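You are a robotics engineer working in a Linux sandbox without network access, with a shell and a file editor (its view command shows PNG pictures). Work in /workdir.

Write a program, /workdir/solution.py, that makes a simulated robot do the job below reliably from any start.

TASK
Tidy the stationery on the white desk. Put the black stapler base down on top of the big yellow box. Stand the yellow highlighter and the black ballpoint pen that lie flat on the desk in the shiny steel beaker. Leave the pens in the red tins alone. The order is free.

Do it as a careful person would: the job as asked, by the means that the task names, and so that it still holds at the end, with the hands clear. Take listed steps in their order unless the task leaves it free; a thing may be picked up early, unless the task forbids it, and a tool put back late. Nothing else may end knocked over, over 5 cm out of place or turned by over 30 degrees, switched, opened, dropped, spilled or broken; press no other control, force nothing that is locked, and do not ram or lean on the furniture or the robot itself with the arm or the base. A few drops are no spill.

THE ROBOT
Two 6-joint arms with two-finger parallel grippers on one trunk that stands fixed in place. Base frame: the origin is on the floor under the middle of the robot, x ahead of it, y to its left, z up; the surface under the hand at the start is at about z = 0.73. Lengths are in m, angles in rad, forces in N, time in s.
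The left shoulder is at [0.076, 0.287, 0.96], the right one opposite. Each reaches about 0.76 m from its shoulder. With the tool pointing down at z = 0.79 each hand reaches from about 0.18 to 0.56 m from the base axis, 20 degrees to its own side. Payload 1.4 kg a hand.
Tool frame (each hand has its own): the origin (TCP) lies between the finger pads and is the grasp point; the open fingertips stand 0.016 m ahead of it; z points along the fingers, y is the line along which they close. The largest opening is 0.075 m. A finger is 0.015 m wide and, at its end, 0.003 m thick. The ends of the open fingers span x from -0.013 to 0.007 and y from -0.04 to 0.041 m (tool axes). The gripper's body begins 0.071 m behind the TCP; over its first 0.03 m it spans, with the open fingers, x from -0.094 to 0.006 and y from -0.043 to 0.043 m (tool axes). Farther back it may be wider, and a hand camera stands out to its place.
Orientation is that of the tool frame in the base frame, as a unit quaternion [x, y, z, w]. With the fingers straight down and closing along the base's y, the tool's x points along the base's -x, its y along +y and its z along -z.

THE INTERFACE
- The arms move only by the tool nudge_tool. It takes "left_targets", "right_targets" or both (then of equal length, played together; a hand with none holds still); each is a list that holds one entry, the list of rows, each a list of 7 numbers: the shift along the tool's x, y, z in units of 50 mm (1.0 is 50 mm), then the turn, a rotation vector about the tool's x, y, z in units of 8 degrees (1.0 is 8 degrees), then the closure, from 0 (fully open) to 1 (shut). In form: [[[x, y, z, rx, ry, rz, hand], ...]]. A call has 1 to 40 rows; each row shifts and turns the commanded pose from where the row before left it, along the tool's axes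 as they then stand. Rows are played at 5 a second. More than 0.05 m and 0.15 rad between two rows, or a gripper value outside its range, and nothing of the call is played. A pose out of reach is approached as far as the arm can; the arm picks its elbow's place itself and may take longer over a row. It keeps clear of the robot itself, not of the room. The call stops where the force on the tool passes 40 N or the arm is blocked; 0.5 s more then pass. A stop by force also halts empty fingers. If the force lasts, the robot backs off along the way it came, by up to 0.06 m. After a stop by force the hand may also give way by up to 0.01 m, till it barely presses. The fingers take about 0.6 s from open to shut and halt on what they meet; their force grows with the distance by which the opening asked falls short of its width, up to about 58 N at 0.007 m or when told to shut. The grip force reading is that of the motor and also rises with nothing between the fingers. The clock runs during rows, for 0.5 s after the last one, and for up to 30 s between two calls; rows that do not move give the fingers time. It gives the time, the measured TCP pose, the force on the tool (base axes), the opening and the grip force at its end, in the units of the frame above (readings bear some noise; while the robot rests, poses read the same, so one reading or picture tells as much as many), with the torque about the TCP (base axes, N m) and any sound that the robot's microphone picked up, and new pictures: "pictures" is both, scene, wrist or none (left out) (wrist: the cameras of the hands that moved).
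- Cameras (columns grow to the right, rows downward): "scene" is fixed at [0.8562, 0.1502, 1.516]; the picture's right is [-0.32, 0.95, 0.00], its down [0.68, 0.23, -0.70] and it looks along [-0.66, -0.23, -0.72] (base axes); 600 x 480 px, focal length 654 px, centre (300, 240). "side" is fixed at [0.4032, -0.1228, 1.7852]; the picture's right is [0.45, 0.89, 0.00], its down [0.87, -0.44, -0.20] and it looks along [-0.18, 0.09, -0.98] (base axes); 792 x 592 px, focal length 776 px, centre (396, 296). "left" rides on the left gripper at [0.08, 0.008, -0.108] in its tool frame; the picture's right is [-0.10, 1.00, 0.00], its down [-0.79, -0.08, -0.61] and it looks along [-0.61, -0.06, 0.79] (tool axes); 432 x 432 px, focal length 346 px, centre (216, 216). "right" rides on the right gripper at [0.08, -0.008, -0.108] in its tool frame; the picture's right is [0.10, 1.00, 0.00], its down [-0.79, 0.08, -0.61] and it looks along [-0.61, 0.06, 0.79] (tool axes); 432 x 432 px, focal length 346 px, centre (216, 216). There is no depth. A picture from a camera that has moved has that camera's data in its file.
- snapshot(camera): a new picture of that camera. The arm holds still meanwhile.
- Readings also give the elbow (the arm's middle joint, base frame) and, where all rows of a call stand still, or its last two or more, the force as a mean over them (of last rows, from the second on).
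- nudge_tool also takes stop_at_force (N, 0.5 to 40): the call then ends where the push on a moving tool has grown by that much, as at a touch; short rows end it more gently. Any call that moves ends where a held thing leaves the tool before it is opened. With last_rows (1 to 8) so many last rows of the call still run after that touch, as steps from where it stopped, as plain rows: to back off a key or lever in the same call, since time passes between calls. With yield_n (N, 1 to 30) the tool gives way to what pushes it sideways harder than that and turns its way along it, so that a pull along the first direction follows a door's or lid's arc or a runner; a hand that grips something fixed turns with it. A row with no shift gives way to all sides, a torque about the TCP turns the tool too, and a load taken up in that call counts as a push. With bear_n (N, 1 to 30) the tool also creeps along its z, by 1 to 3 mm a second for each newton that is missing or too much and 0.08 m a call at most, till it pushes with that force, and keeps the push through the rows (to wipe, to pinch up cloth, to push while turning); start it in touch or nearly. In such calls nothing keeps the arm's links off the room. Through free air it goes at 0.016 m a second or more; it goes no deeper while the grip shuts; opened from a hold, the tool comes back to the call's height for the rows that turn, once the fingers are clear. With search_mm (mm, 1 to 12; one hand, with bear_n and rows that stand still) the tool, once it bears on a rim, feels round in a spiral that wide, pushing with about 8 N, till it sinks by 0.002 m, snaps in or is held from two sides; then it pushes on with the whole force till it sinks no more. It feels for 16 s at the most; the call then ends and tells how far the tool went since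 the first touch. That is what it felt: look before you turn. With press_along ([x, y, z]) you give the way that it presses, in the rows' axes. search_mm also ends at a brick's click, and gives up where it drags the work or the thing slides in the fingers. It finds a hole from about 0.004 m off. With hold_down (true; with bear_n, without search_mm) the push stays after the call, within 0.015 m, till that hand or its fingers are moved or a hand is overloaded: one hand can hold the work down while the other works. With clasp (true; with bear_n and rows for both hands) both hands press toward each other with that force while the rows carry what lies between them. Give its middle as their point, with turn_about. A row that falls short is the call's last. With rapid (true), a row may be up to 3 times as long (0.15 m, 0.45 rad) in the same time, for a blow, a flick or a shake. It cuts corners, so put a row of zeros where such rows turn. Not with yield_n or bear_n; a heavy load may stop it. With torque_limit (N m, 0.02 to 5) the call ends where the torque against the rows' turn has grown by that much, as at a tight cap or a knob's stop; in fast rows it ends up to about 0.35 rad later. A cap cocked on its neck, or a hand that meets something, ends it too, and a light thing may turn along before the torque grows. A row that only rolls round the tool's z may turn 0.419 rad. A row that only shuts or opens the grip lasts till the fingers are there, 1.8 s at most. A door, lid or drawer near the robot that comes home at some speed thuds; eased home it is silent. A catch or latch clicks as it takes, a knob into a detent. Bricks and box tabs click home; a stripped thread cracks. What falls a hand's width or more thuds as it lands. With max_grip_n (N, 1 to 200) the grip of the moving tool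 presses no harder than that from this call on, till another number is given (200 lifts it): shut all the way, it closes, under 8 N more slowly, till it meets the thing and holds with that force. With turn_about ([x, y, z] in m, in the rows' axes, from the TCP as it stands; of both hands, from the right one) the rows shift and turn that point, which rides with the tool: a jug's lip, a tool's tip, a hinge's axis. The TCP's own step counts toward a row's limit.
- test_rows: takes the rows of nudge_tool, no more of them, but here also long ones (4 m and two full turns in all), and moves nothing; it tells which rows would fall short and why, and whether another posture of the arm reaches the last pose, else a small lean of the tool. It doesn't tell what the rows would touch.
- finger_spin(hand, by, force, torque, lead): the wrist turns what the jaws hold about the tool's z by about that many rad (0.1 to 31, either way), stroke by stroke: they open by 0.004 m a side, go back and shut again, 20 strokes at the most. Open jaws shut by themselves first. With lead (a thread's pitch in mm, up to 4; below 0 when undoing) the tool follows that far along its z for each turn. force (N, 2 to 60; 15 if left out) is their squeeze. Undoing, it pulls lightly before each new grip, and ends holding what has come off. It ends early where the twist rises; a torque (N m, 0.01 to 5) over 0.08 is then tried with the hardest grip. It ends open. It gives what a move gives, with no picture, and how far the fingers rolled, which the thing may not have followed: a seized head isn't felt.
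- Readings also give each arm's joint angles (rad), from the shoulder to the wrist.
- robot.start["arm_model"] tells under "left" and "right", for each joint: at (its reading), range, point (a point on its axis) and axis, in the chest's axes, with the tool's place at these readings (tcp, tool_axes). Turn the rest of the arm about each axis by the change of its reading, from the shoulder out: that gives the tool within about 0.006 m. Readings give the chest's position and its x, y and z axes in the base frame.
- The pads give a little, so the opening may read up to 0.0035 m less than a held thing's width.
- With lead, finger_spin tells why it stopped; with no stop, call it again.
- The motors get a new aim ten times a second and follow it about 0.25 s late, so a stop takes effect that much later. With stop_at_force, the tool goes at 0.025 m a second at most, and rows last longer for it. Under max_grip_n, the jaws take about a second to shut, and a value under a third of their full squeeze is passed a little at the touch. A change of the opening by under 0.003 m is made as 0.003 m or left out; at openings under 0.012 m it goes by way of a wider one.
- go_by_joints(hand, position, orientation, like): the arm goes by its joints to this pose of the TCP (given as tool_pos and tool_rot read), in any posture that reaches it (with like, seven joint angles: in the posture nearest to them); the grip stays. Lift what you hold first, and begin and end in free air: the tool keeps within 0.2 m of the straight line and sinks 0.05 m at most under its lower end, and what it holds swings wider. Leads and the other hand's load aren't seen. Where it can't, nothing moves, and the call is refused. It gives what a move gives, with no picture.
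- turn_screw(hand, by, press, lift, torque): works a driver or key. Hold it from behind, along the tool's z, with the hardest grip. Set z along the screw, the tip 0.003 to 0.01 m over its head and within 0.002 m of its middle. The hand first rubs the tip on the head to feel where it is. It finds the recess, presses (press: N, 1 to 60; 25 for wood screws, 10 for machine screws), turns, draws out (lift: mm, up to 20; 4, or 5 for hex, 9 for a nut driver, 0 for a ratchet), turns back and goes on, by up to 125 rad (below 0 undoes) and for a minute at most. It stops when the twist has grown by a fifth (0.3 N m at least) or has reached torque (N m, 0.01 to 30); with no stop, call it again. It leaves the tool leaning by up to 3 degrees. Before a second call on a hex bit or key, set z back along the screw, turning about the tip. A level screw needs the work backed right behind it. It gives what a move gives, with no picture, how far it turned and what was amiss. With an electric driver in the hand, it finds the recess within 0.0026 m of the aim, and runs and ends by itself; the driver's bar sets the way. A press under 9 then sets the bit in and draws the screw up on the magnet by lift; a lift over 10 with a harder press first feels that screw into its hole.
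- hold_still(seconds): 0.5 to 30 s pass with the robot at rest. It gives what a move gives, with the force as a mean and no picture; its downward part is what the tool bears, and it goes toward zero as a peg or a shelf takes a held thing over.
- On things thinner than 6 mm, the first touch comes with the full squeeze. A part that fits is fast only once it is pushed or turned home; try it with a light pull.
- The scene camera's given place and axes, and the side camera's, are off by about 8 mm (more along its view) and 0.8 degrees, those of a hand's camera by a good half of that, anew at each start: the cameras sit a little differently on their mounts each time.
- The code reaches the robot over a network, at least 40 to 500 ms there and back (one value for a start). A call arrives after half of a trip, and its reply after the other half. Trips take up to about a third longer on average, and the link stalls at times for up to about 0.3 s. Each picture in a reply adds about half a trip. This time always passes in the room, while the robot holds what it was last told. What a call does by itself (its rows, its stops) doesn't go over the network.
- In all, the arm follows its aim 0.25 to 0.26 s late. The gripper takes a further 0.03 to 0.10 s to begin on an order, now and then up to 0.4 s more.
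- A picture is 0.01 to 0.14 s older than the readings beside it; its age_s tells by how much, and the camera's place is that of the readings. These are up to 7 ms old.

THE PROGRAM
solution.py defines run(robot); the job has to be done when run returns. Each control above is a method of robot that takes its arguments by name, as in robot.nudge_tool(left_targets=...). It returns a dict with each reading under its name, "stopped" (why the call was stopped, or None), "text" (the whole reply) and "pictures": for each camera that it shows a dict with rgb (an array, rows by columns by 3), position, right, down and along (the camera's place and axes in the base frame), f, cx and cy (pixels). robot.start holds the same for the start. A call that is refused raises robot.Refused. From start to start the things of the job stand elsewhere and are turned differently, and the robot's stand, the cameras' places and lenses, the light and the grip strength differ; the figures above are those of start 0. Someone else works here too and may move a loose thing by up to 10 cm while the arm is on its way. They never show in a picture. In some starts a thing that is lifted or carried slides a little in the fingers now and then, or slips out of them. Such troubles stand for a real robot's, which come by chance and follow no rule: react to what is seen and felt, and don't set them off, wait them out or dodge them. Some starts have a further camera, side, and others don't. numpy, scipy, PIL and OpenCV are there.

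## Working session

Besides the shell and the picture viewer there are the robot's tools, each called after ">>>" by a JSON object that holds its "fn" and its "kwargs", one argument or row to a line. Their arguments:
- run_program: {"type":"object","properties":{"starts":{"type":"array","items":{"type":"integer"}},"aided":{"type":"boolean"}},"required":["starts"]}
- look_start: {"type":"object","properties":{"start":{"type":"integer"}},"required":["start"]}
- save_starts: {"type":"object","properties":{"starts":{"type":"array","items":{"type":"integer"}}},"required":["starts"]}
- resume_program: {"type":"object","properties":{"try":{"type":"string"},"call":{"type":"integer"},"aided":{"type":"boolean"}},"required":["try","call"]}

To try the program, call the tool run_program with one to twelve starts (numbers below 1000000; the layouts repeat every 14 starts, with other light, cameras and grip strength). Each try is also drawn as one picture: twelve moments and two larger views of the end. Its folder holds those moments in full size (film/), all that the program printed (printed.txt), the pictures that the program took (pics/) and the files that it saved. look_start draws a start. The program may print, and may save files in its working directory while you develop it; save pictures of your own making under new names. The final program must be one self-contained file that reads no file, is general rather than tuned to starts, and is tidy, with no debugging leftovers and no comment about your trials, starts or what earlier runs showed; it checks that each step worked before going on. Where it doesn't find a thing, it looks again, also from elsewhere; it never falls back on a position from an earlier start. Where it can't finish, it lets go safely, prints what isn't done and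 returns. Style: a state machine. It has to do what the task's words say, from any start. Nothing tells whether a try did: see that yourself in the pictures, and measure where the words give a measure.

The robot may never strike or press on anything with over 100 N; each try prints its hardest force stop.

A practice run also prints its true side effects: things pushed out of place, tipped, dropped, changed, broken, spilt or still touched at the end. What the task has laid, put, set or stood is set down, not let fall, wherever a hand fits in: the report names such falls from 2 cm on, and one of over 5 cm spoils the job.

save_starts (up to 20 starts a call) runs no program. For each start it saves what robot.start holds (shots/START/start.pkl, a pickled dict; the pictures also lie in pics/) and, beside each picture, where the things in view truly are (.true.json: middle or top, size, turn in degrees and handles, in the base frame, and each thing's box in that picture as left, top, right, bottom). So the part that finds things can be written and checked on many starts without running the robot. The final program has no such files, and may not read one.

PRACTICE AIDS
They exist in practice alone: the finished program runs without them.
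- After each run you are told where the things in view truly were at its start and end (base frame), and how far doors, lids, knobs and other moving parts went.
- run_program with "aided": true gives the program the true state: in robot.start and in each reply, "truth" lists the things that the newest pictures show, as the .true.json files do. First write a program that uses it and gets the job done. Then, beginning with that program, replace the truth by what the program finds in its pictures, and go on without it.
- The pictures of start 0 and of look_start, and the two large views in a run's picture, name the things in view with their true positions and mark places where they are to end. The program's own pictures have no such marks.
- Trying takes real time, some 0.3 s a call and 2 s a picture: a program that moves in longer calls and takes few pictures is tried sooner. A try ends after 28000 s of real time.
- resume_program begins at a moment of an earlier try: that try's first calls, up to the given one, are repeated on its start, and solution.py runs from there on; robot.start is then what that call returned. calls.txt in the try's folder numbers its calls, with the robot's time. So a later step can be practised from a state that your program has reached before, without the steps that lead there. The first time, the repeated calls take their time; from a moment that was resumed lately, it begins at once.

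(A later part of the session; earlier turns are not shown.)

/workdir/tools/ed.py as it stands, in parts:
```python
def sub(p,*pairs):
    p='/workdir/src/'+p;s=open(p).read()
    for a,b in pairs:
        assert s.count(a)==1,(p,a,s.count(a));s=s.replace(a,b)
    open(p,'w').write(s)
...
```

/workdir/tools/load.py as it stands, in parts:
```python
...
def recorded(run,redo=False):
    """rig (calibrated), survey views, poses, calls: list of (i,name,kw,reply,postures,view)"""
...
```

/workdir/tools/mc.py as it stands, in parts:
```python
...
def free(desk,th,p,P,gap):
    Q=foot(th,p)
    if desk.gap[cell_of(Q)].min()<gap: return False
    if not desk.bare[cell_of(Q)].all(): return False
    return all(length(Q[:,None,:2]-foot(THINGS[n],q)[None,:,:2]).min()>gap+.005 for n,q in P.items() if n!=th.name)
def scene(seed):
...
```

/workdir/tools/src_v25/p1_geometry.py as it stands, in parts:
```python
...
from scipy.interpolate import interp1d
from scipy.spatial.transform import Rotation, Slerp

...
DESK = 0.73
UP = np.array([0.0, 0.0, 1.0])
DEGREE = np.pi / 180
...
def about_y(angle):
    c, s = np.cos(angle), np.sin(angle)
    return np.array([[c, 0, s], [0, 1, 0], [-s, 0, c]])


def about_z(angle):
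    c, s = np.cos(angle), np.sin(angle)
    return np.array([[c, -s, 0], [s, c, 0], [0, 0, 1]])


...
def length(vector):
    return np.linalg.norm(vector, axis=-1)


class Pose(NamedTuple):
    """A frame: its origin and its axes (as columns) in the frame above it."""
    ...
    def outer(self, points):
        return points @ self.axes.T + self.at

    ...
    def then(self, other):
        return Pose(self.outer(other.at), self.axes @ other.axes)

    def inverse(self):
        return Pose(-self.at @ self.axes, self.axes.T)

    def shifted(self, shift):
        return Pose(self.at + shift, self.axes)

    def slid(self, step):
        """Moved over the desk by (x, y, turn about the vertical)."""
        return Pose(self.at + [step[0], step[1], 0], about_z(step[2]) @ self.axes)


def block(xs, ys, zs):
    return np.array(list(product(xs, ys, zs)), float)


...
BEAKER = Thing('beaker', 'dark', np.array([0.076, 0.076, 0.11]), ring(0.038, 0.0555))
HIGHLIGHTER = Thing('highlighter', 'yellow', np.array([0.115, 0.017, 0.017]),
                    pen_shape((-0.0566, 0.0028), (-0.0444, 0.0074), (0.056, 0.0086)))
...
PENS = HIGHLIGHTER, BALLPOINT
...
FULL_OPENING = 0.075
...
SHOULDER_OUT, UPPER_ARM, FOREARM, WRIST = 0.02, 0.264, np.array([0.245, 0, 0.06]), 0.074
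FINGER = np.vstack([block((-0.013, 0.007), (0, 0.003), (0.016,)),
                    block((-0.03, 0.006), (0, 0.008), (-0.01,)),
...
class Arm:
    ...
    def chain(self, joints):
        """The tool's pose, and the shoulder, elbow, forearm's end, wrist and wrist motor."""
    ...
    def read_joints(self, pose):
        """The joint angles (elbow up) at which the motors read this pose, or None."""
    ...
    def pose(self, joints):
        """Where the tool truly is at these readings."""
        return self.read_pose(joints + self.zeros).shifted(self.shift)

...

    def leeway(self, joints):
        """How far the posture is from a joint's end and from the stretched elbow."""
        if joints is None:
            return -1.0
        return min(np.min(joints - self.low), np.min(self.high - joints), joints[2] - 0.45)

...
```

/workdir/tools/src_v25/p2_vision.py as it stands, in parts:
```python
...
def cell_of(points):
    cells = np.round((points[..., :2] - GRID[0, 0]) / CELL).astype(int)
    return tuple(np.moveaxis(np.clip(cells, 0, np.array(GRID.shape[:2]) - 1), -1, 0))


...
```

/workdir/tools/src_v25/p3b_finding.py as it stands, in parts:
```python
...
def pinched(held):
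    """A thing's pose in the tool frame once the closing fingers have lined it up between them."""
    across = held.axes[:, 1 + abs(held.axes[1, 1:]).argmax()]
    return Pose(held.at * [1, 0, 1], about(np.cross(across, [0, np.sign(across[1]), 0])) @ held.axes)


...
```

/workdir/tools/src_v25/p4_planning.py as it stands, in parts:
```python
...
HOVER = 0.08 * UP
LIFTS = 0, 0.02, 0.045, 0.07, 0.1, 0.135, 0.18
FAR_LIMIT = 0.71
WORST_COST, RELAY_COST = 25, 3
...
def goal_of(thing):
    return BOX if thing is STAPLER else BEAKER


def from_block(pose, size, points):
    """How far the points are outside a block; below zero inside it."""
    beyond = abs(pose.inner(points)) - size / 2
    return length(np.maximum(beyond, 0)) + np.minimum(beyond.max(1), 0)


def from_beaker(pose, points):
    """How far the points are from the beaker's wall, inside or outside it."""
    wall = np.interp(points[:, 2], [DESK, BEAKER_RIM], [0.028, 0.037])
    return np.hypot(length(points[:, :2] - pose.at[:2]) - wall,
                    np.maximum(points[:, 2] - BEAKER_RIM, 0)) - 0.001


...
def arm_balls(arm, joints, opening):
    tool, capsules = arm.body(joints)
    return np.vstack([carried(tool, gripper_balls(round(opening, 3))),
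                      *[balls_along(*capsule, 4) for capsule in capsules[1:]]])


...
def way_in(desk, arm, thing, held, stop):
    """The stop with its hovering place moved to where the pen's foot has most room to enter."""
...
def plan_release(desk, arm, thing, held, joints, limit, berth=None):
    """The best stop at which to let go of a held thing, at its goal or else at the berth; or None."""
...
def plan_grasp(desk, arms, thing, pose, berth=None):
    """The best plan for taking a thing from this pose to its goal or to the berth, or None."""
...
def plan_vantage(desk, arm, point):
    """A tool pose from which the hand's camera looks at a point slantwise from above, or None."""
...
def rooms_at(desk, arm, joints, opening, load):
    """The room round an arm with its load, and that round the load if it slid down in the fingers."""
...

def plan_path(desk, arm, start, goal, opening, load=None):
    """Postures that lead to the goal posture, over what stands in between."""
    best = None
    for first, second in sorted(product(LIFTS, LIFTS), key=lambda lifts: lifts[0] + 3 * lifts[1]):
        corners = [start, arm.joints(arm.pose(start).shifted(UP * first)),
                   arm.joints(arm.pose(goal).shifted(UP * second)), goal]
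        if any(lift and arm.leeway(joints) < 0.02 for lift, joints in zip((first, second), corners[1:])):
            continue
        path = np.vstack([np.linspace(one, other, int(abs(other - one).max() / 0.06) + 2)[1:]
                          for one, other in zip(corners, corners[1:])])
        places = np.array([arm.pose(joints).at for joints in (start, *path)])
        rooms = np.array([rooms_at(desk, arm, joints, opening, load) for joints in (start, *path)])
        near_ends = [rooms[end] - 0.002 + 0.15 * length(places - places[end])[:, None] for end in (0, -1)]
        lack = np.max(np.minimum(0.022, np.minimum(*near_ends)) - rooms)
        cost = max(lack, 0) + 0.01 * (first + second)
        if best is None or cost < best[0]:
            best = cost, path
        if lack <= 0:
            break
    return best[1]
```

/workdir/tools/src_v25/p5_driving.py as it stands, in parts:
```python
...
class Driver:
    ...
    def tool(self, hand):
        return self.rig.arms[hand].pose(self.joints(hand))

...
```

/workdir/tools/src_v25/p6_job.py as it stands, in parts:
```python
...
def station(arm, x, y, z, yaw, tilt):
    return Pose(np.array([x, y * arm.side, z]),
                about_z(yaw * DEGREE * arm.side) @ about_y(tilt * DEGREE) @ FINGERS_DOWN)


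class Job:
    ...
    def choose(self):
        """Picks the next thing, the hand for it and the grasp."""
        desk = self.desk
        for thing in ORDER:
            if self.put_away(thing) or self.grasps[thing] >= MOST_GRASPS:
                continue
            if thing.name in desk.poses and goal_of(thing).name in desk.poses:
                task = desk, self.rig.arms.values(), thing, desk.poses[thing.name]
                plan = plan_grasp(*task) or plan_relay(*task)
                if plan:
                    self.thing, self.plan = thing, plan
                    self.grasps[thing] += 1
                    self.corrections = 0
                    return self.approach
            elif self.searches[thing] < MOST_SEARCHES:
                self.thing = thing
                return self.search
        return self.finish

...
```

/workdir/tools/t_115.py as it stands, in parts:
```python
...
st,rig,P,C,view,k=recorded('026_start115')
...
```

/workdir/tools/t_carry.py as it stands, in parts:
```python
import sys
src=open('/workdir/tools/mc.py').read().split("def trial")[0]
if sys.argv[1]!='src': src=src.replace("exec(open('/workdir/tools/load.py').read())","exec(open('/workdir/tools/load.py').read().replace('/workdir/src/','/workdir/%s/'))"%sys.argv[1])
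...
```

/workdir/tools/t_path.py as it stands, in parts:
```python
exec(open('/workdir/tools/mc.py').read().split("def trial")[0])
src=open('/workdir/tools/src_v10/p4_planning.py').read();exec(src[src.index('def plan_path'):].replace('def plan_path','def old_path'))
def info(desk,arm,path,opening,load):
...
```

View /workdir/view/pm.png

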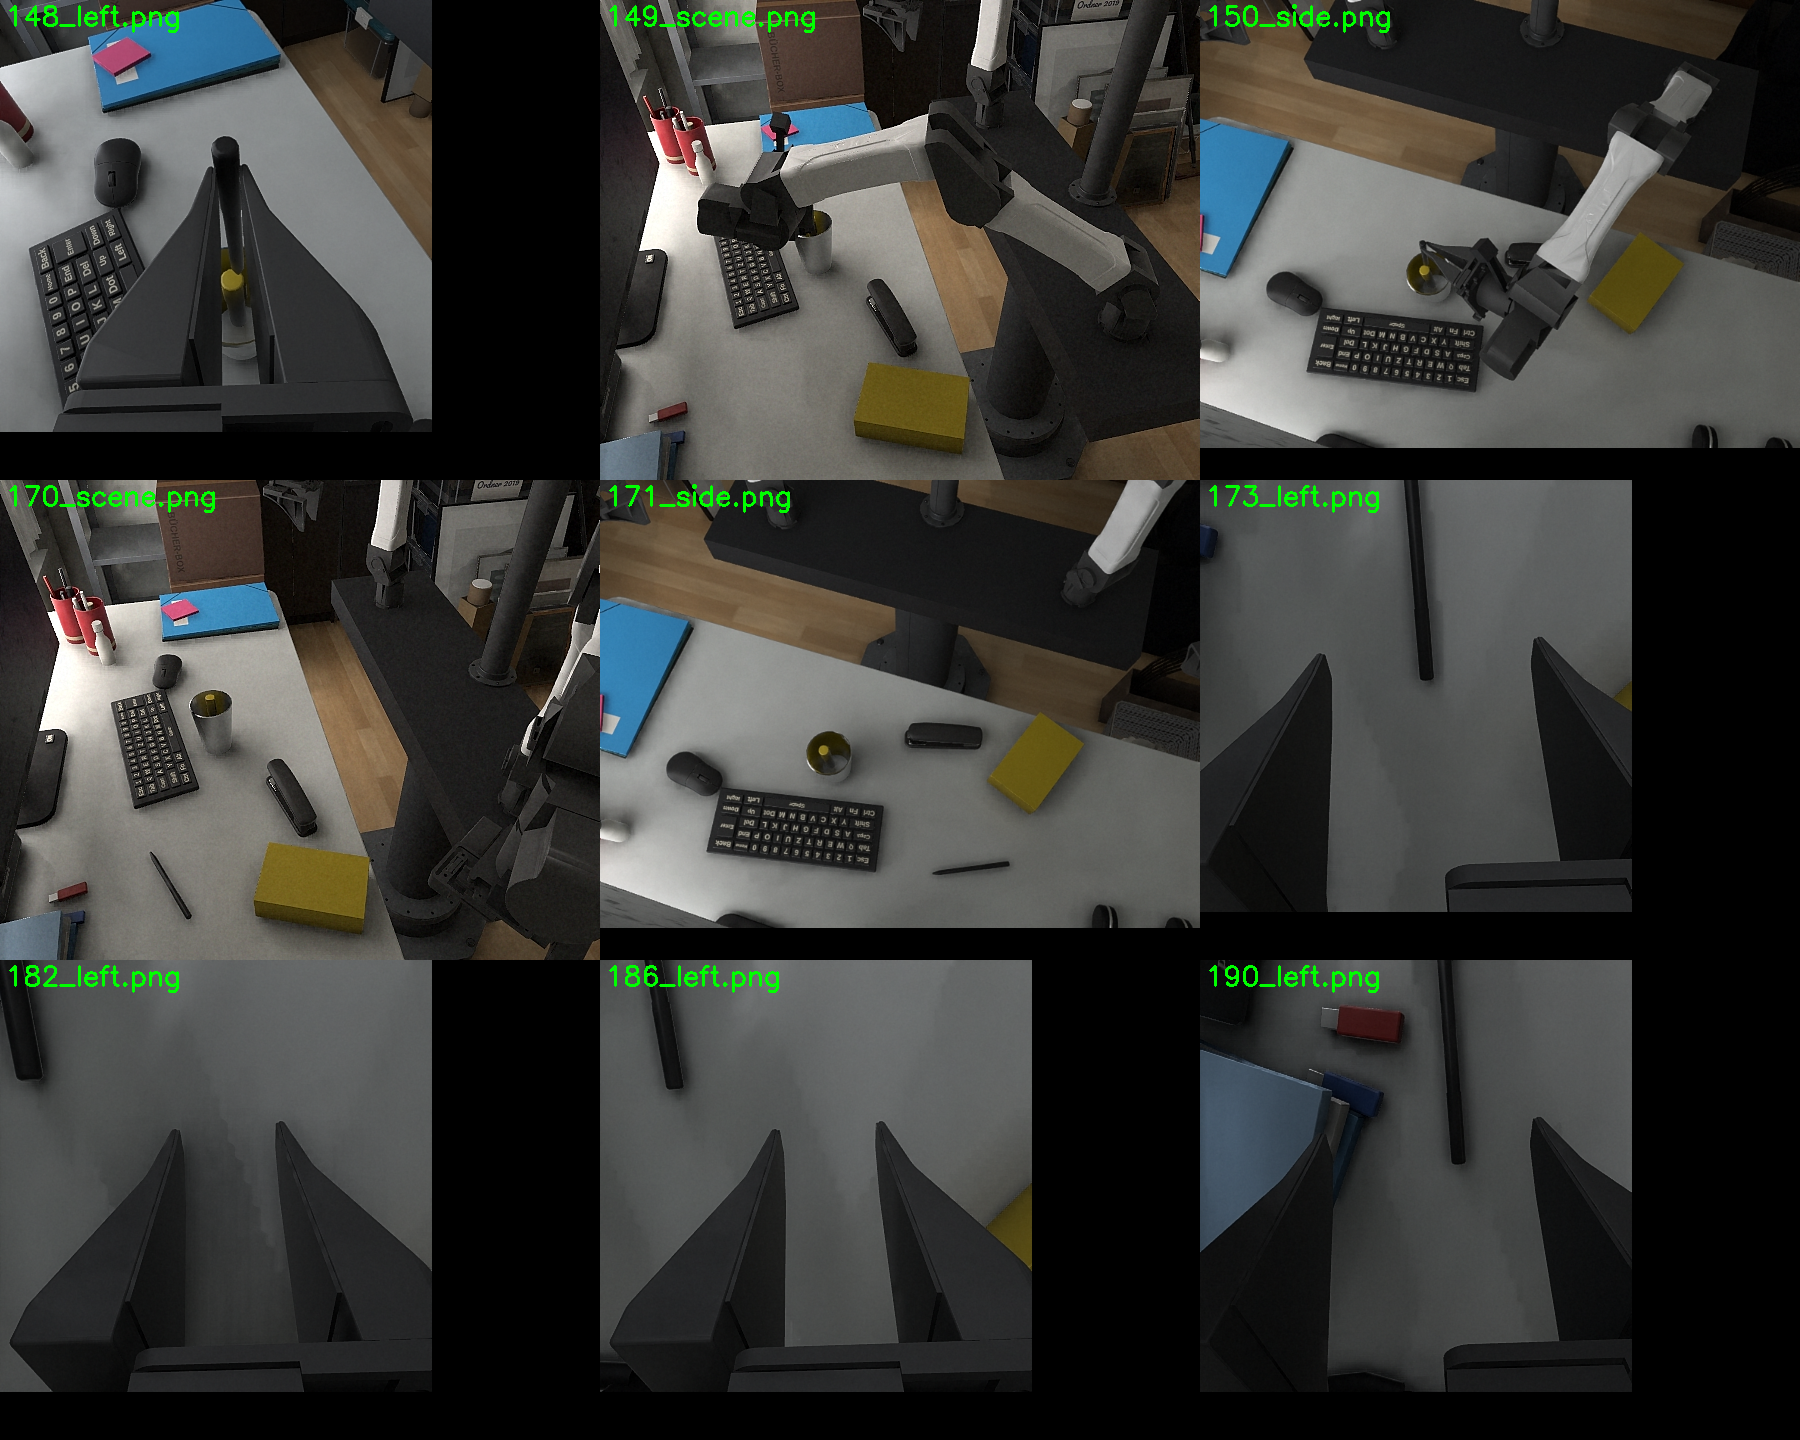

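```bash
cd /workdir; cat runs/0{0[5-9],1*,2[0-6]}_*/printed.txt runs/0{0[5-9],1*,2[0-6]}_*/dev.txt 2>/dev/null | grep Trouble | cut -c1-70 | sort | uniq -c | sort -rn; cat tools/mc.py; nproc
```

```text
     28 Trouble: accident.
     14 Trouble: the left hand was stopped: out of reach.
      8 Trouble: the right hand was stopped: out of reach.
      7 Trouble: the ballpoint pen is not in the hand.
      6 Trouble: the hand does not get down to the stapler.
      5 Trouble: the ballpoint pen has met something.
      4 Trouble: the stapler is no longer there.
      3 Trouble: the left hand was stopped: stopped in row 6 (left hand): the 
      2 Trouble: the left hand was stopped: stopped in row 4 (left hand): the 
      1 Trouble: the yellow box is no longer there.
      1 Trouble: the right hand was stopped: stopped in row 5 (right hand): th
      1 Trouble: the left hand was stopped: stopped in row 7 (left hand): the 
      1 Trouble: the left hand was stopped: stopped in row 5 (left hand): the 
      1 Trouble: the left hand was stopped: stopped in row 14 (left hand): the
      1 Trouble: the left hand was stopped: stopped in row 10 (left hand): the
      1 Trouble: the highlighter is no longer there.
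      1 Trouble: the ballpoint pen is no longer there.
import os;os.environ['OMP_NUM_THREADS']=os.environ['OPENBLAS_NUM_THREADS']='1'
exec(open('/workdir/tools/load.py').read())
DESKS=pickle.load(open('/workdir/tools/desks.pkl','rb'))
RANGE={BOX:(.29,.47,.19,.33),STAPLER:(.26,.53,-.07,.14),BEAKER:(.36,.53,-.18,.02),HIGHLIGHTER:(.29,.48,-.33,-.14),BALLPOINT:(.43,.63,.08,.36)}
FALL=os.environ.get('FALL')
def foot(th,p):
    return p.outer(ring(0.038,0,16) if th is BEAKER else block(np.linspace(-.5,.5,9)*th.size[0],np.linspace(-.5,.5,5)*th.size[1],[0]))
def free(desk,th,p,P,gap):
    Q=foot(th,p)
    if desk.gap[cell_of(Q)].min()<gap: return False
    if not desk.bare[cell_of(Q)].all(): return False
    return all(length(Q[:,None,:2]-foot(THINGS[n],q)[None,:,:2]).min()>gap+.005 for n,q in P.items() if n!=th.name)
def scene(seed):
    rng=np.random.default_rng(seed);run,st,F,P0,gap,clutter,bare=DESKS[seed%len(DESKS)]
    rig=Rig(dict(st,pictures={}))
    for h in F: rig.calibrate(h,F[h])
    desk=Desk.__new__(Desk);desk.failures=[];desk.gap,desk.clutter,desk.bare=gap,clutter,bare;P=desk.poses={}
    for th,r in RANGE.items():
        for _ in range(500):
            p=th.lying(rng.uniform(*r[:2]),rng.uniform(*r[2:]),rng.uniform(0,7))
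            if free(desk,th,p,P,0.02): P[th.name]=p;break
        else: return None
    return rng,rig,desk
def trial(seed):
    sc=scene(seed)
    if not sc: return []
    rng,rig,desk=sc;P=desk.poses;out=[]
    for th in ORDER[2:] if FALL else ORDER:
        moved=rng.random()<0.4
        if moved:
            for _ in range(50):
                a=rng.uniform(0,7);p=P[th.name].slid([*(rng.uniform(.05,.1)*np.array([np.cos(a),np.sin(a)])),0])
                if free(desk,th,p,P,0.01): P[th.name]=p;break
        if FALL and th is STAPLER: P[th.name]=on_side(P[th.name],rng.choice([-1,1]))
        info=(seed,th.name[:4],moved,P[th.name].at[:2].round(2).tolist(),round(np.degrees(heading(P[th.name].axes[:,0]))),P[goal_of(th).name].at[:2].round(2).tolist())
        t0=time.time();task=desk,rig.arms.values(),th,P[th.name];g=plan_grasp(*task) or plan_relay(*task)
        if not g: out.append((99,0,0,info));continue
        _,arm,s,berth=g;s=s._replace(cost=g.cost);held=pinched(s.tool.inverse().then(P[th.name]));r=plan_release(desk,arm,th,held,arm.joints(s.tool),99,berth)
        room=desk.room(arm_balls(arm,arm.joints(s.tool),s.opening),[th.name])
        room2=desk.room(arm_balls(arm,arm.joints(r.tool),r.opening),[th.name])
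        if berth: info+=('relay',arm.name,berth.at[:2].round(2).tolist(),round(time.time()-t0))
        out.append((s.cost,room,room2,info));P[th.name]=r.tool.then(held)
        if th is HIGHLIGHTER:
            az=rng.uniform(0,7);P[th.name]=Pose(P[BEAKER.name].at+about_z(az)@[0.01,0,0.007],about_z(az)@about_y(-73*DEGREE))
    return out
if __name__=='__main__':
    from multiprocessing import Pool
    R=sum(Pool(int(2)).map(trial,eval(sys.argv[1]),1),[])
    for n in ('high','ball','stap'):
        Q=[r for r in R if r[3][1]==n];c=np.array([r[0] for r in Q]+[0]);print(n,len(Q),'none',(c==99).sum(),'cost pct',np.percentile(c,[50,80,90,95]).round(1),'room<4mm',sum(0<r[0]<99 and min(r[1:3])<0.004 for r in Q))
    for r in sorted(R,key=lambda r:-r[0])[:24]: print(f'{r[0]:.1f} {r[1]:.3f} {r[2]:.3f}',r[3])
2
```

```bash
cd /workdir; cat tools/ed.py; cat > /tmp/e1.py <<'E'
exec(open('tools/ed.py').read())
s=open('src/p4_planning.py').read()
i=s.index('def plan_path(')
s=s[:i]+'''def plan_path(desk, arm, start, goal, opening, load=None):
    """Postures that lead to the goal posture: the direct way, lifted where something stands in it."""
    line = np.linspace(start, goal, int(abs(goal - start).max() / 0.06) + 2)
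    lattice = {(step, 0): joints for step, joints in enumerate(line)}
    for step, level in product(range(len(line)), range(1, LEVELS)):
        joints = arm.joints(arm.pose(line[step]).shifted(UP * level * LEVEL))
        if arm.leeway(joints) > 0.02:
            lattice[step, level] = joints
    keys, postures, last = np.array(list(lattice)), np.array(list(lattice.values())), len(line) - 1
    places = np.array([arm.pose(joints).at for joints in postures])
    rooms = np.array([rooms_at(desk, arm, joints, opening, load) for joints in postures])
    near_ends = np.minimum(*[rooms[end] + 0.3 * length(places - places[end])[:, None] for end in (0, last)])
    lack = np.maximum(np.minimum(near_ends, CLEARANCE) - rooms, 0).max(1)
    neighbours = abs(keys[:, None] - keys).max(2) == 1
    costs = neighbours * (length(places[:, None] - places) + 0.001 + (lack / 0.035) ** 2 + (lack / 0.025) ** 6)
    before = dijkstra(costs, indices=0, return_predecessors=True)[1]
    route = [last]
    while before[route[-1]] > 0:
        route.append(before[route[-1]])
    return postures[route[::-1]]
'''
s=s.replace('LIFTS = 0, 0.02, 0.045, 0.07, 0.1, 0.135, 0.18\n','LEVEL, LEVELS, CLEARANCE = 0.018, 11, 0.035\n')
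open('src/p4_planning.py','w').write(s)
s=open('src/p1_geometry.py').read()
s=s.replace('from scipy.spatial.transform','from scipy.sparse.csgraph import dijkstra\nfrom scipy.spatial.transform')
open('src/p1_geometry.py','w').write(s)
E
python /tmp/e1.py; python tools/t_115.py
cat > tools/t_route.py <<'E'
import sys
src=open('/workdir/tools/mc.py').read().split("def trial")[0]
exec(src)
old=open('/workdir/tools/src_v25/p4_planning.py').read()
LIFTS = 0, 0.02, 0.045, 0.07, 0.1, 0.135, 0.18
exec(old[old.index('def plan_path('):].replace('plan_path','old_path'))
def dense(start,path):
    J=np.vstack([start,path]);return np.vstack([np.linspace(a,b,3)[1:] for a,b in zip(J,J[1:])])
def judge(desk,arm,a,b,op,load):
    out=[]
    for f in (old_path,plan_path):
        t0=time.process_time();p=f(desk,arm,a,b,op,load);t=time.process_time()-t0
        D=dense(a,p);R=np.array([rooms_at(desk,arm,j,op,load)[0] for j in D]);X=np.array([arm.pose(j).at for j in D])
        ends=min(rooms_at(desk,arm,a,op,load)[0],rooms_at(desk,arm,b,op,load)[0])
        far=np.minimum(length(X-X[0]),length(X-X[-1]))>0.04
        h=np.mean([arm.pose(j).then(load[1]).outer(load[0].points)[:,2].min()-DESK for j in D]) if load else 0
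        out+=[R.min(),R[far].min() if far.any() else 0.1,length(np.diff(X,axis=0)).sum(),h,t]
    return [ends]+out
def trial(seed):
    sc=scene(seed);out=[]
    if not sc: return out
    rng,rig,desk=sc;P=desk.poses
    for th in ORDER:
        if rng.random()<0.3:
            for _ in range(50):
                a=rng.uniform(0,7);p=P[th.name].slid([*(rng.uniform(.05,.1)*np.array([np.cos(a),np.sin(a)])),0])
                if free(desk,th,p,P,0.01): P[th.name]=p;break
        g=plan_grasp(desk,rig.arms.values(),th,P[th.name])
        if not g: continue
        c,arm,s,_=g;held=pinched(s.tool.inverse().then(P[th.name]));r=plan_release(desk,arm,th,held,arm.joints(s.tool),99)
        if th in PENS: r=way_in(desk,arm,th,held,r)
        park=arm.joints(station(arm,*PARKED));n=th.name[:4]
        out.append(('approach',seed,n,judge(desk,arm,park,arm.joints(s.hover),FULL_OPENING,None)))
        up=arm.joints(s.tool.shifted(UP*0.025))
        out.append(('carry '+n,seed,n,judge(desk,arm,up,arm.joints(r.hover),th.size[1],(th,held))))
        P[th.name]=r.tool.then(held)
        top=P[goal_of(th).name].at+UP*(goal_of(th).size[2]/2+0.015);v=plan_vantage(desk,arm,top)
        j=arm.joints(r.tool.shifted(UP*max(r.away[2],0.07)))
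        if th is HIGHLIGHTER:
            az=rng.uniform(0,7);P[th.name]=Pose(P[BEAKER.name].at+about_z(az)@[0.01,0,0.007],about_z(az)@about_y(-73*DEGREE))
        if v and j is not None:
            out.append(('vantage',seed,n,judge(desk,arm,j,arm.joints(v),r.opening,None)))
            out.append(('park',seed,n,judge(desk,arm,arm.joints(v),park,FULL_OPENING,None)))
    return out
from multiprocessing import Pool
R=sum(Pool(2).map(trial,eval(sys.argv[1]),1),[])
for k in sorted({r[0] for r in R}):
    A=np.array([r[3] for r in R if r[0]==k]);q=lambda i,p:np.percentile(A[:,i],p).round(3)
    print(k,len(A),'ends',q(0,[0,5,50]))
    for nm,o in (('old',1),('new',6)): print('   ',nm,'room',q(o,[0,2,10,50]),'far',q(o+1,[0,2,10,50]),'len',q(o+2,[50,90]),'h',q(o+3,[50,90]),'t',q(o+4,[50,100]))
for r in sorted(R,key=lambda r:r[3][7])[:8]: print(r[:3],np.round(r[3],3))
E
time python tools/t_route.py 'range(60)'
```

```text
def sub(p,*pairs):
    p='/workdir/src/'+p;s=open(p).read()
    for a,b in pairs:
        assert s.count(a)==1,(p,a,s.count(a));s=s.replace(a,b)
    open(p,'w').write(s)
def between(p,a,b,new):
    p='/workdir/src/'+p;s=open(p).read();i=s.index(a);j=s.index(b,i)
    open(p,'w').write(s[:i]+new+s[j:])
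held [0.05  0.001 0.018] tool [0.578 0.296 0.768] pen at end [ 0.483 -0.051  0.932] [ 0.031 -0.004  1.   ]
[0.578 0.296 0.768] [0.626 0.184 0.758] gap 0.02 clut 0.747 [0.02 0.02]
[0.578 0.296 0.786] [0.626 0.184 0.776] gap 0.02 clut 0.747 [0.024 0.02 ]
[0.579 0.283 0.806] [0.62  0.169 0.789] gap 0.006 clut 0.747 [0.038 0.032]
[0.58  0.27  0.826] [0.614 0.155 0.802] gap 0.0 clut 0.752 [0.045 0.043]
[0.581 0.257 0.846] [0.607 0.141 0.816] gap 0.0 clut 0.759 [0.043 0.05 ]
[0.582 0.244 0.849] [0.601 0.129 0.813] gap 0.0 clut 0.767 [0.043 0.039]
[0.582 0.231 0.853] [0.594 0.117 0.81 ] gap 0.0 clut 0.769 [0.037 0.031]
[0.582 0.218 0.857] [0.588 0.107 0.807] gap 0.0 clut 0.765 [0.039 0.033]
[0.582 0.205 0.862] [0.582 0.097 0.806] gap 0.0 clut 0.761 [0.041 0.035]
[0.582 0.192 0.867] [0.576 0.087 0.805] gap 0.0 clut 0.758 [0.044 0.038]
[0.581 0.179 0.855] [0.571 0.079 0.786] gap 0.0 clut 0.754 [0.029 0.023]
[0.58  0.166 0.862] [0.566 0.07  0.787] gap 0.0 clut 0.752 [0.033 0.027]
[0.579 0.152 0.869] [0.561 0.062 0.789] gap 0.0 clut 0.748 [0.037 0.031]
[0.577 0.138 0.877] [0.556 0.054 0.791] gap 0.004 clut 0.747 [0.042 0.036]
[0.575 0.125 0.885] [0.551 0.047 0.794] gap 0.008 clut 0.747 [0.046 0.04 ]
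[0.572 0.111 0.876] [0.547 0.039 0.78 ] gap 0.016 clut 0.747 [0.032 0.026]
[0.568 0.097 0.886] [0.543 0.032 0.785] gap 0.02 clut 0.747 [0.037 0.031]
[0.564 0.082 0.896] [0.538 0.025 0.791] gap 0.024 clut 0.747 [0.04  0.037]
[0.559 0.068 0.907] [0.534 0.018 0.798] gap 0.028 clut 0.747 [0.039 0.04 ]
[0.554 0.054 0.9  ] [0.53  0.01  0.788] gap 0.033 clut 0.747 [0.031 0.032]
[0.547 0.039 0.911] [0.525 0.003 0.797] gap 0.038 clut 0.747 [0.022 0.022]
[0.54  0.025 0.905] [ 0.52  -0.005  0.788] gap 0.044 clut 0.747 [0.013 0.014]
[0.532 0.011 0.917] [ 0.515 -0.012  0.799] gap 0.05 clut 0.747 [0.003 0.003]
[ 0.523 -0.003  0.948] [ 0.509 -0.02   0.828] gap 0.056 clut 0.747 [-0.003 -0.004]
[ 0.513 -0.017  0.961] [ 0.503 -0.027  0.84 ] gap 0.062 clut 0.747 [0. 0.]
[ 0.502 -0.031  0.974] [ 0.497 -0.035  0.852] gap 0.072 clut 0.747 [ 0.003 -0.003]
[ 0.489 -0.044  0.988] [ 0.489 -0.043  0.866] gap 0.078 clut 0.747 [0.016 0.01 ]
[ 0.476 -0.057  0.984] [ 0.481 -0.05   0.862] gap 0.086 clut 0.747 [0.015 0.011]
approach 180 ends [-0.001  0.012  0.044]
    old room [-0.001  0.008  0.021  0.044] far [0.015 0.022 0.037 0.056] len [0.458 0.655] h [0. 0.] t [0.013 0.25 ]
    new room [-0.001  0.008  0.021  0.044] far [0.021 0.025 0.037 0.056] len [0.447 0.65 ] h [0. 0.] t [0.082 0.218]
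carry ball 60 ends [0.003 0.016 0.032]
    old room [0.001 0.012 0.017 0.027] far [0.002 0.012 0.021 0.029] len [0.563 0.679] h [0.108 0.13 ] t [0.225 0.799]
    new room [-0.004  0.002  0.018  0.031] far [-0.004  0.002  0.022  0.039] len [0.529 0.645] h [0.112 0.127] t [0.158 0.332]
carry high 60 ends [-0.     0.012  0.033]
    old room [0.    0.009 0.016 0.027] far [0.002 0.011 0.026 0.03 ] len [0.384 0.438] h [0.124 0.148] t [0.281 0.695]
    new room [-0.008  0.008  0.017  0.036] far [-0.008  0.009  0.035  0.041] len [0.313 0.357] h [0.119 0.15 ] t [0.145 0.256]
carry stap 60 ends [0.017 0.021 0.037]
    old room [0.017 0.02  0.023 0.038] far [0.023 0.025 0.029 0.054] len [0.323 0.457] h [0.106 0.129] t [0.126 0.98 ]
    new room [0.017 0.021 0.024 0.041] far [0.023 0.027 0.044 0.055] len [0.296 0.407] h [0.113 0.124] t [0.108 0.254]
park 180 ends [0.036 0.051 0.079]
    old room [0.036 0.047 0.051 0.079] far [0.042 0.051 0.074 0.098] len [0.362 0.648] h [0. 0.] t [0.013 0.018]
    new room [0.036 0.047 0.055 0.079] far [0.042 0.051 0.074 0.098] len [0.352 0.632] h [0. 0.] t [0.078 0.121]
vantage 180 ends [0.029 0.034 0.078]
    old room [0.023 0.028 0.03  0.053] far [0.024 0.028 0.032 0.055] len [0.13  0.162] h [0. 0.] t [0.016 0.047]
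    new room [0.029 0.033 0.033 0.053] far [0.032 0.035 0.038 0.056] len [0.131 0.159] h [0. 0.] t [0.123 0.273]
('carry high', 28, 'high') [-0.     0.     0.002  0.331  0.124  0.225 -0.008 -0.008  0.283  0.073  0.087]
('carry ball', 11, 'ball') [ 0.003  0.001  0.002  0.488  0.079  0.101 -0.004 -0.004  0.465  0.061  0.065]
('carry ball', 39, 'ball') [0.033 0.012 0.012 0.666 0.116 0.119 0.002 0.002 0.599 0.089 0.081]
('carry ball', 37, 'ball') [0.032 0.013 0.013 0.627 0.108 0.109 0.004 0.004 0.563 0.076 0.071]
('carry high', 45, 'high') [0.012 0.009 0.009 0.41  0.125 0.271 0.007 0.007 0.302 0.095 0.078]
('carry ball', 20, 'ball') [0.014 0.013 0.014 0.586 0.082 0.715 0.013 0.015 0.562 0.096 0.181]
('carry high', 55, 'high') [0.019 0.019 0.021 0.271 0.136 0.695 0.017 0.017 0.312 0.145 0.222]
('carry ball', 33, 'ball') [0.035 0.022 0.024 0.625 0.134 0.157 0.017 0.018 0.569 0.094 0.121]
real	4m30.508s
user	8m50.589s
sys	0m0.222s
```

```bash
cd /workdir; cat > /tmp/e1.py <<'E'
exec(open('tools/ed.py').read())
sub('p1_geometry.py',('''    def leeway(self, joints):''','''    def lifted(self, joints, height):
        """The posture with the tool this much higher, and drawn in as far as the arm is too short."""
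        tool, (shoulder, _, cuff, *_) = self.chain(joints)
        level, rise = (cuff - shoulder) * [1, 1, 0], cuff[2] - shoulder[2] + height
        spare = np.sqrt(max(max(LONGEST_SPAN, length(cuff - shoulder)) ** 2 - rise ** 2, 0)) / length(level)
        return self.read_joints(tool.shifted(UP * height + level * min(0, spare - 1)))

    def leeway(self, joints):'''),
('''FINGER = np.vstack([block((-0.013''','''LONGEST_SPAN = 0.509
FINGER = np.vstack([block((-0.013'''))
sub('p4_planning.py',('joints = arm.joints(arm.pose(line[step]).shifted(UP * level * LEVEL))','joints = arm.lifted(line[step], level * LEVEL)'))
E
python /tmp/e1.py; python tools/t_115.py; python - <<'E'
exec(open('/workdir/tools/load.py').read())
st,rig,P,C,view,k=recorded('026_start115')
a=rig.arms['left'];print(a.low,a.high,a.base)
for e in (0.45,0.47,0.5,0.55,0.6,0.65): 
    k=a.chain(np.array([0,1,e,1,1,1]))[1];print(e,length(k[2]-k[0]))
E
```

```text
held [0.05  0.001 0.018] tool [0.578 0.296 0.768] pen at end [ 0.483 -0.051  0.932] [ 0.031 -0.004  1.   ]
[0.578 0.296 0.768] [0.626 0.184 0.758] gap 0.02 clut 0.747 [0.02 0.02]
[0.578 0.296 0.786] [0.626 0.184 0.776] gap 0.02 clut 0.747 [0.025 0.02 ]
[0.579 0.283 0.806] [0.62  0.169 0.789] gap 0.006 clut 0.747 [0.038 0.032]
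[0.58  0.27  0.826] [0.614 0.155 0.802] gap 0.0 clut 0.752 [0.045 0.043]
[0.581 0.257 0.846] [0.607 0.141 0.816] gap 0.0 clut 0.759 [0.043 0.05 ]
[0.579 0.244 0.867] [0.598 0.129 0.831] gap 0.0 clut 0.766 [0.045 0.057]
[0.578 0.231 0.871] [0.59  0.118 0.828] gap 0.0 clut 0.767 [0.047 0.051]
[0.576 0.219 0.875] [0.582 0.108 0.825] gap 0.0 clut 0.761 [0.051 0.055]
[0.575 0.207 0.88 ] [0.575 0.098 0.824] gap 0.0 clut 0.757 [0.055 0.058]
[0.573 0.194 0.885] [0.567 0.089 0.823] gap 0.0 clut 0.753 [0.061 0.061]
[0.571 0.182 0.891] [0.56  0.081 0.822] gap 0.0 clut 0.748 [0.067 0.066]
[0.568 0.169 0.898] [0.554 0.074 0.823] gap 0.006 clut 0.747 [0.074 0.068]
[0.566 0.157 0.905] [0.547 0.067 0.825] gap 0.012 clut 0.747 [0.076 0.07 ]
[0.562 0.144 0.913] [0.541 0.06  0.827] gap 0.018 clut 0.747 [0.078 0.072]
[0.559 0.132 0.921] [0.536 0.054 0.83 ] gap 0.024 clut 0.747 [0.071 0.071]
[0.555 0.119 0.93 ] [0.53  0.048 0.834] gap 0.03 clut 0.747 [0.063 0.063]
[0.55  0.107 0.94 ] [0.525 0.042 0.839] gap 0.037 clut 0.747 [0.055 0.055]
[0.545 0.094 0.95 ] [0.519 0.037 0.845] gap 0.042 clut 0.747 [0.048 0.048]
[0.54  0.082 0.961] [0.514 0.031 0.852] gap 0.048 clut 0.747 [0.043 0.042]
[0.533 0.069 0.972] [0.509 0.026 0.86 ] gap 0.052 clut 0.747 [0.04  0.038]
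[0.526 0.056 0.983] [0.504 0.02  0.869] gap 0.058 clut 0.747 [0.041 0.037]
[0.518 0.044 0.995] [0.499 0.015 0.878] gap 0.064 clut 0.747 [0.044 0.039]
[0.51  0.032 1.007] [0.493 0.009 0.889] gap 0.069 clut 0.747 [0.051 0.046]
[0.501 0.02  1.02 ] [0.487 0.004 0.9  ] gap 0.076 clut 0.747 [0.06  0.054]
[0.497 0.001 1.015] [ 0.487 -0.009  0.894] gap 0.078 clut 0.747 [0.049 0.044]
[ 0.491 -0.018  1.01 ] [ 0.486 -0.022  0.888] gap 0.08 clut 0.747 [0.04  0.035]
[ 0.484 -0.036  1.006] [ 0.483 -0.035  0.884] gap 0.083 clut 0.747 [0.035 0.029]
[ 0.475 -0.054  1.002] [ 0.479 -0.048  0.88 ] gap 0.088 clut 0.747 [0.032 0.027]
[ 0.476 -0.057  0.984] [ 0.481 -0.05   0.862] gap 0.086 clut 0.747 [0.015 0.011]
[-2.583 -1.536  0.035 -1.536  0.035 -2.059] [3.019 2.059 3.054 1.536 3.107 2.059] [0.06 0.3  0.96]
0.45 0.5134029073554084
0.47 0.5128369246473548
0.5 0.5118918648202173
0.55 0.5100610782897879
0.6 0.5079116938030377
0.65 0.5054450568697093
```

```bash
cd /workdir; time python tools/t_route.py '[28,11,39,37,45,20,55,33]+list(range(60,112))'
```

```text
approach 179 ends [-0.025  0.011  0.044]
    old room [-0.025 -0.     0.019  0.044] far [-0.019  0.018  0.033  0.056] len [0.458 0.663] h [0. 0.] t [0.014 0.258]
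    new room [-0.025  0.003  0.021  0.044] far [-0.018  0.023  0.038  0.056] len [0.452 0.655] h [0. 0.] t [0.093 0.219]
carry ball 59 ends [0.003 0.017 0.03 ]
    old room [0.001 0.007 0.017 0.026] far [0.002 0.007 0.02  0.029] len [0.565 0.688] h [0.107 0.135] t [0.201 0.866]
    new room [0.003 0.014 0.022 0.031] far [0.004 0.016 0.031 0.04 ] len [0.544 0.657] h [0.111 0.138] t [0.243 0.422]
carry high 60 ends [-0.012  0.012  0.032]
    old room [-0.016  0.002  0.014  0.027] far [-0.005  0.003  0.02   0.029] len [0.379 0.439] h [0.127 0.144] t [0.36  1.163]
    new room [-0.008  0.005  0.018  0.032] far [0.005 0.01  0.024 0.039] len [0.305 0.357] h [0.123 0.142] t [0.166 0.259]
carry stap 60 ends [0.016 0.02  0.039]
    old room [-0.017  0.011  0.022  0.038] far [-0.017  0.011  0.025  0.051] len [0.325 0.434] h [0.103 0.117] t [0.111 1.054]
    new room [0.009 0.013 0.025 0.044] far [0.009 0.014 0.039 0.055] len [0.309 0.393] h [0.11  0.124] t [0.117 0.263]
park 179 ends [0.033 0.051 0.079]
    old room [0.033 0.042 0.051 0.079] far [0.038 0.047 0.075 0.099] len [0.36  0.658] h [0. 0.] t [0.014 0.022]
    new room [0.034 0.042 0.055 0.079] far [0.038 0.047 0.075 0.099] len [0.35  0.643] h [0. 0.] t [0.083 0.144]
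vantage 179 ends [0.032 0.034 0.079]
    old room [0.023 0.027 0.029 0.06 ] far [0.023 0.028 0.03  0.06 ] len [0.132 0.163] h [0. 0.] t [0.015 0.057]
    new room [0.032 0.033 0.033 0.06 ] far [0.032 0.035 0.038 0.06 ] len [0.131 0.16 ] h [0. 0.] t [0.139 0.343]
('approach', 88, 'high') [-0.025 -0.025 -0.019  0.339  0.     0.011 -0.025 -0.018  0.352  0.     0.111]
('carry ball', 11, 'ball') [0.003 0.001 0.002 0.488 0.079 0.113 0.003 0.004 0.499 0.095 0.194]
('carry high', 88, 'high') [-0.012 -0.016 -0.005  0.429  0.143  0.838 -0.008  0.005  0.381  0.139  0.201]
('carry high', 28, 'high') [-0.     0.     0.002  0.331  0.124  0.25   0.004  0.009  0.334  0.143  0.195]
('carry stap', 70, 'stap') [ 0.02  -0.017 -0.017  0.663  0.168  0.441  0.009  0.009  0.613  0.139  0.155]
('carry stap', 83, 'stap') [0.02  0.015 0.015 0.336 0.105 0.715 0.014 0.014 0.324 0.11  0.169]
('carry ball', 20, 'ball') [0.014 0.013 0.014 0.586 0.082 0.788 0.013 0.015 0.563 0.094 0.234]
('carry stap', 65, 'stap') [0.016 0.011 0.011 0.696 0.177 0.716 0.013 0.015 0.583 0.125 0.199]
real	4m45.791s
user	9m11.712s
sys	0m0.286s
```

```bash
cd /workdir; cat > tools/t_ends.py <<'E'
import sys
exec(open('/workdir/tools/mc.py').read().split("def trial")[0])
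def what(desk,balls,ignore):
    p,c=balls[:,:3],cell_of(balls)
    G={'clutter':np.maximum(desk.gap[c],p[:,2]-desk.clutter[c]),'far':FAR_LIMIT-p[:,0],'trunk':from_block(*TRUNK,p)}
    for n,q in desk.poses.items():
        if n not in ignore: G[n]=from_beaker(q,p) if n==BEAKER.name else from_block(q,THINGS[n].size,p)
    n=min(G,key=lambda n:(G[n]-balls[:,3]).min());i=(G[n]-balls[:,3]).argmin()
    return round((G[n]-balls[:,3]).min(),3),n,int(i-len(balls))
def trial(seed):
    sc=scene(seed);out=[]
    if not sc: return out
    rng,rig,desk=sc;P=desk.poses
    for th in ORDER:
        if rng.random()<0.3:
            for _ in range(50):
                a=rng.uniform(0,7);p=P[th.name].slid([*(rng.uniform(.05,.1)*np.array([np.cos(a),np.sin(a)])),0])
                if free(desk,th,p,P,0.01): P[th.name]=p;break
        t0=time.process_time();g=plan_grasp(desk,rig.arms.values(),th,P[th.name]);t0=time.process_time()-t0
        if not g: out.append((9,seed,th.name,'none',0,t0)); continue
        c,arm,s,_=g;held=pinched(s.tool.inverse().then(P[th.name]));r=plan_release(desk,arm,th,held,arm.joints(s.tool),99)
        if th in PENS: r=way_in(desk,arm,th,held,r)
        W=[]
        for nm,st in (('grasp',s),('rel',r)):
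            for f in (0,0.25,0.5,0.75,1):
                W.append((*what(desk,arm_balls(arm,arm.joints(st.tool.shifted(st.away*f)),FULL_OPENING if f==1 and st is s else st.opening),[th.name]),nm,f))
        out.append((min(W)[0],seed,th.name,min(W),round(c,1),round(t0,1),W[0][0],W[5][0]))
        P[th.name]=r.tool.then(held)
        if th is HIGHLIGHTER:
            az=rng.uniform(0,7);P[th.name]=Pose(P[BEAKER.name].at+about_z(az)@[0.01,0,0.007],about_z(az)@about_y(-73*DEGREE))
    return out
from multiprocessing import Pool
R=sum(Pool(2).map(trial,eval(sys.argv[1]),1),[])
print(len(R),'none',[(r[1],r[2]) for r in R if r[0]==9],'room pct',np.percentile([r[0] for r in R],[0,1,5,10,25]),'cost',np.percentile([r[4] for r in R],[50,90,99]),'time',np.percentile([r[5] for r in R],[50,90,100]))
for r in sorted(R)[:14]: print(r[1:])
E
time python tools/t_ends.py '[28,11,88,20]+list(range(112,190))'
```

```text
246 none [(122, 'ballpoint pen'), (179, 'ballpoint pen')] room pct [-0.025 -0.001  0.007  0.009  0.01 ] cost [2.45  5.55  9.695] time [1.6 2.6 5.1]
(88, 'highlighter', (np.float64(-0.025), 'trunk', -22, 'grasp', 0.75), np.float64(4.9), 1.6, np.float64(0.011), np.float64(0.01))
(157, 'ballpoint pen', (np.float64(-0.011), 'far', -379, 'grasp', 1), np.float64(9.0), 1.4, np.float64(0.006), np.float64(0.015))
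(160, 'highlighter', (np.float64(-0.002), 'trunk', -61, 'grasp', 1), np.float64(3.4), 1.3, np.float64(0.013), np.float64(0.011))
(28, 'highlighter', (np.float64(-0.0), 'trunk', -44, 'grasp', 0.25), np.float64(10.3), 0.5, np.float64(0.001), np.float64(0.011))
(134, 'highlighter', (np.float64(0.001), 'beaker', -187, 'grasp', 1), np.float64(2.8), 3.6, np.float64(0.015), np.float64(0.01))
(183, 'highlighter', (np.float64(0.002), 'trunk', -61, 'grasp', 1), np.float64(2.1), 2.2, np.float64(0.016), np.float64(0.011))
(184, 'ballpoint pen', (np.float64(0.002), 'beaker', -44, 'grasp', 0), np.float64(10.1), 2.3, np.float64(0.002), np.float64(0.011))
(118, 'stapler', (np.float64(0.004), 'beaker', -203, 'grasp', 1), np.float64(3.5), 1.2, np.float64(0.013), np.float64(0.012))
(159, 'highlighter', (np.float64(0.004), 'beaker', -339, 'grasp', 1), np.float64(5.8), 1.7, np.float64(0.008), np.float64(0.01))
(178, 'stapler', (np.float64(0.004), 'beaker', -197, 'grasp', 1), np.float64(4.8), 0.8, np.float64(0.008), np.float64(0.014))
(169, 'ballpoint pen', (np.float64(0.005), 'far', -97, 'grasp', 1), np.float64(5.2), 0.5, np.float64(0.016), np.float64(0.013))
(133, 'highlighter', (np.float64(0.006), 'beaker', -329, 'rel', 0), np.float64(5.5), 1.2, np.float64(0.023), np.float64(0.006))
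(156, 'stapler', (np.float64(0.007), 'beaker', -373, 'grasp', 1), np.float64(4.9), 1.9, np.float64(0.009), np.float64(0.016))
(181, 'ballpoint pen', (np.float64(0.007), 'beaker', -27, 'grasp', 0), np.float64(7.3), 1.7, np.float64(0.007), np.float64(0.013))
real	4m5.777s
user	8m2.752s
sys	0m0.152s
```

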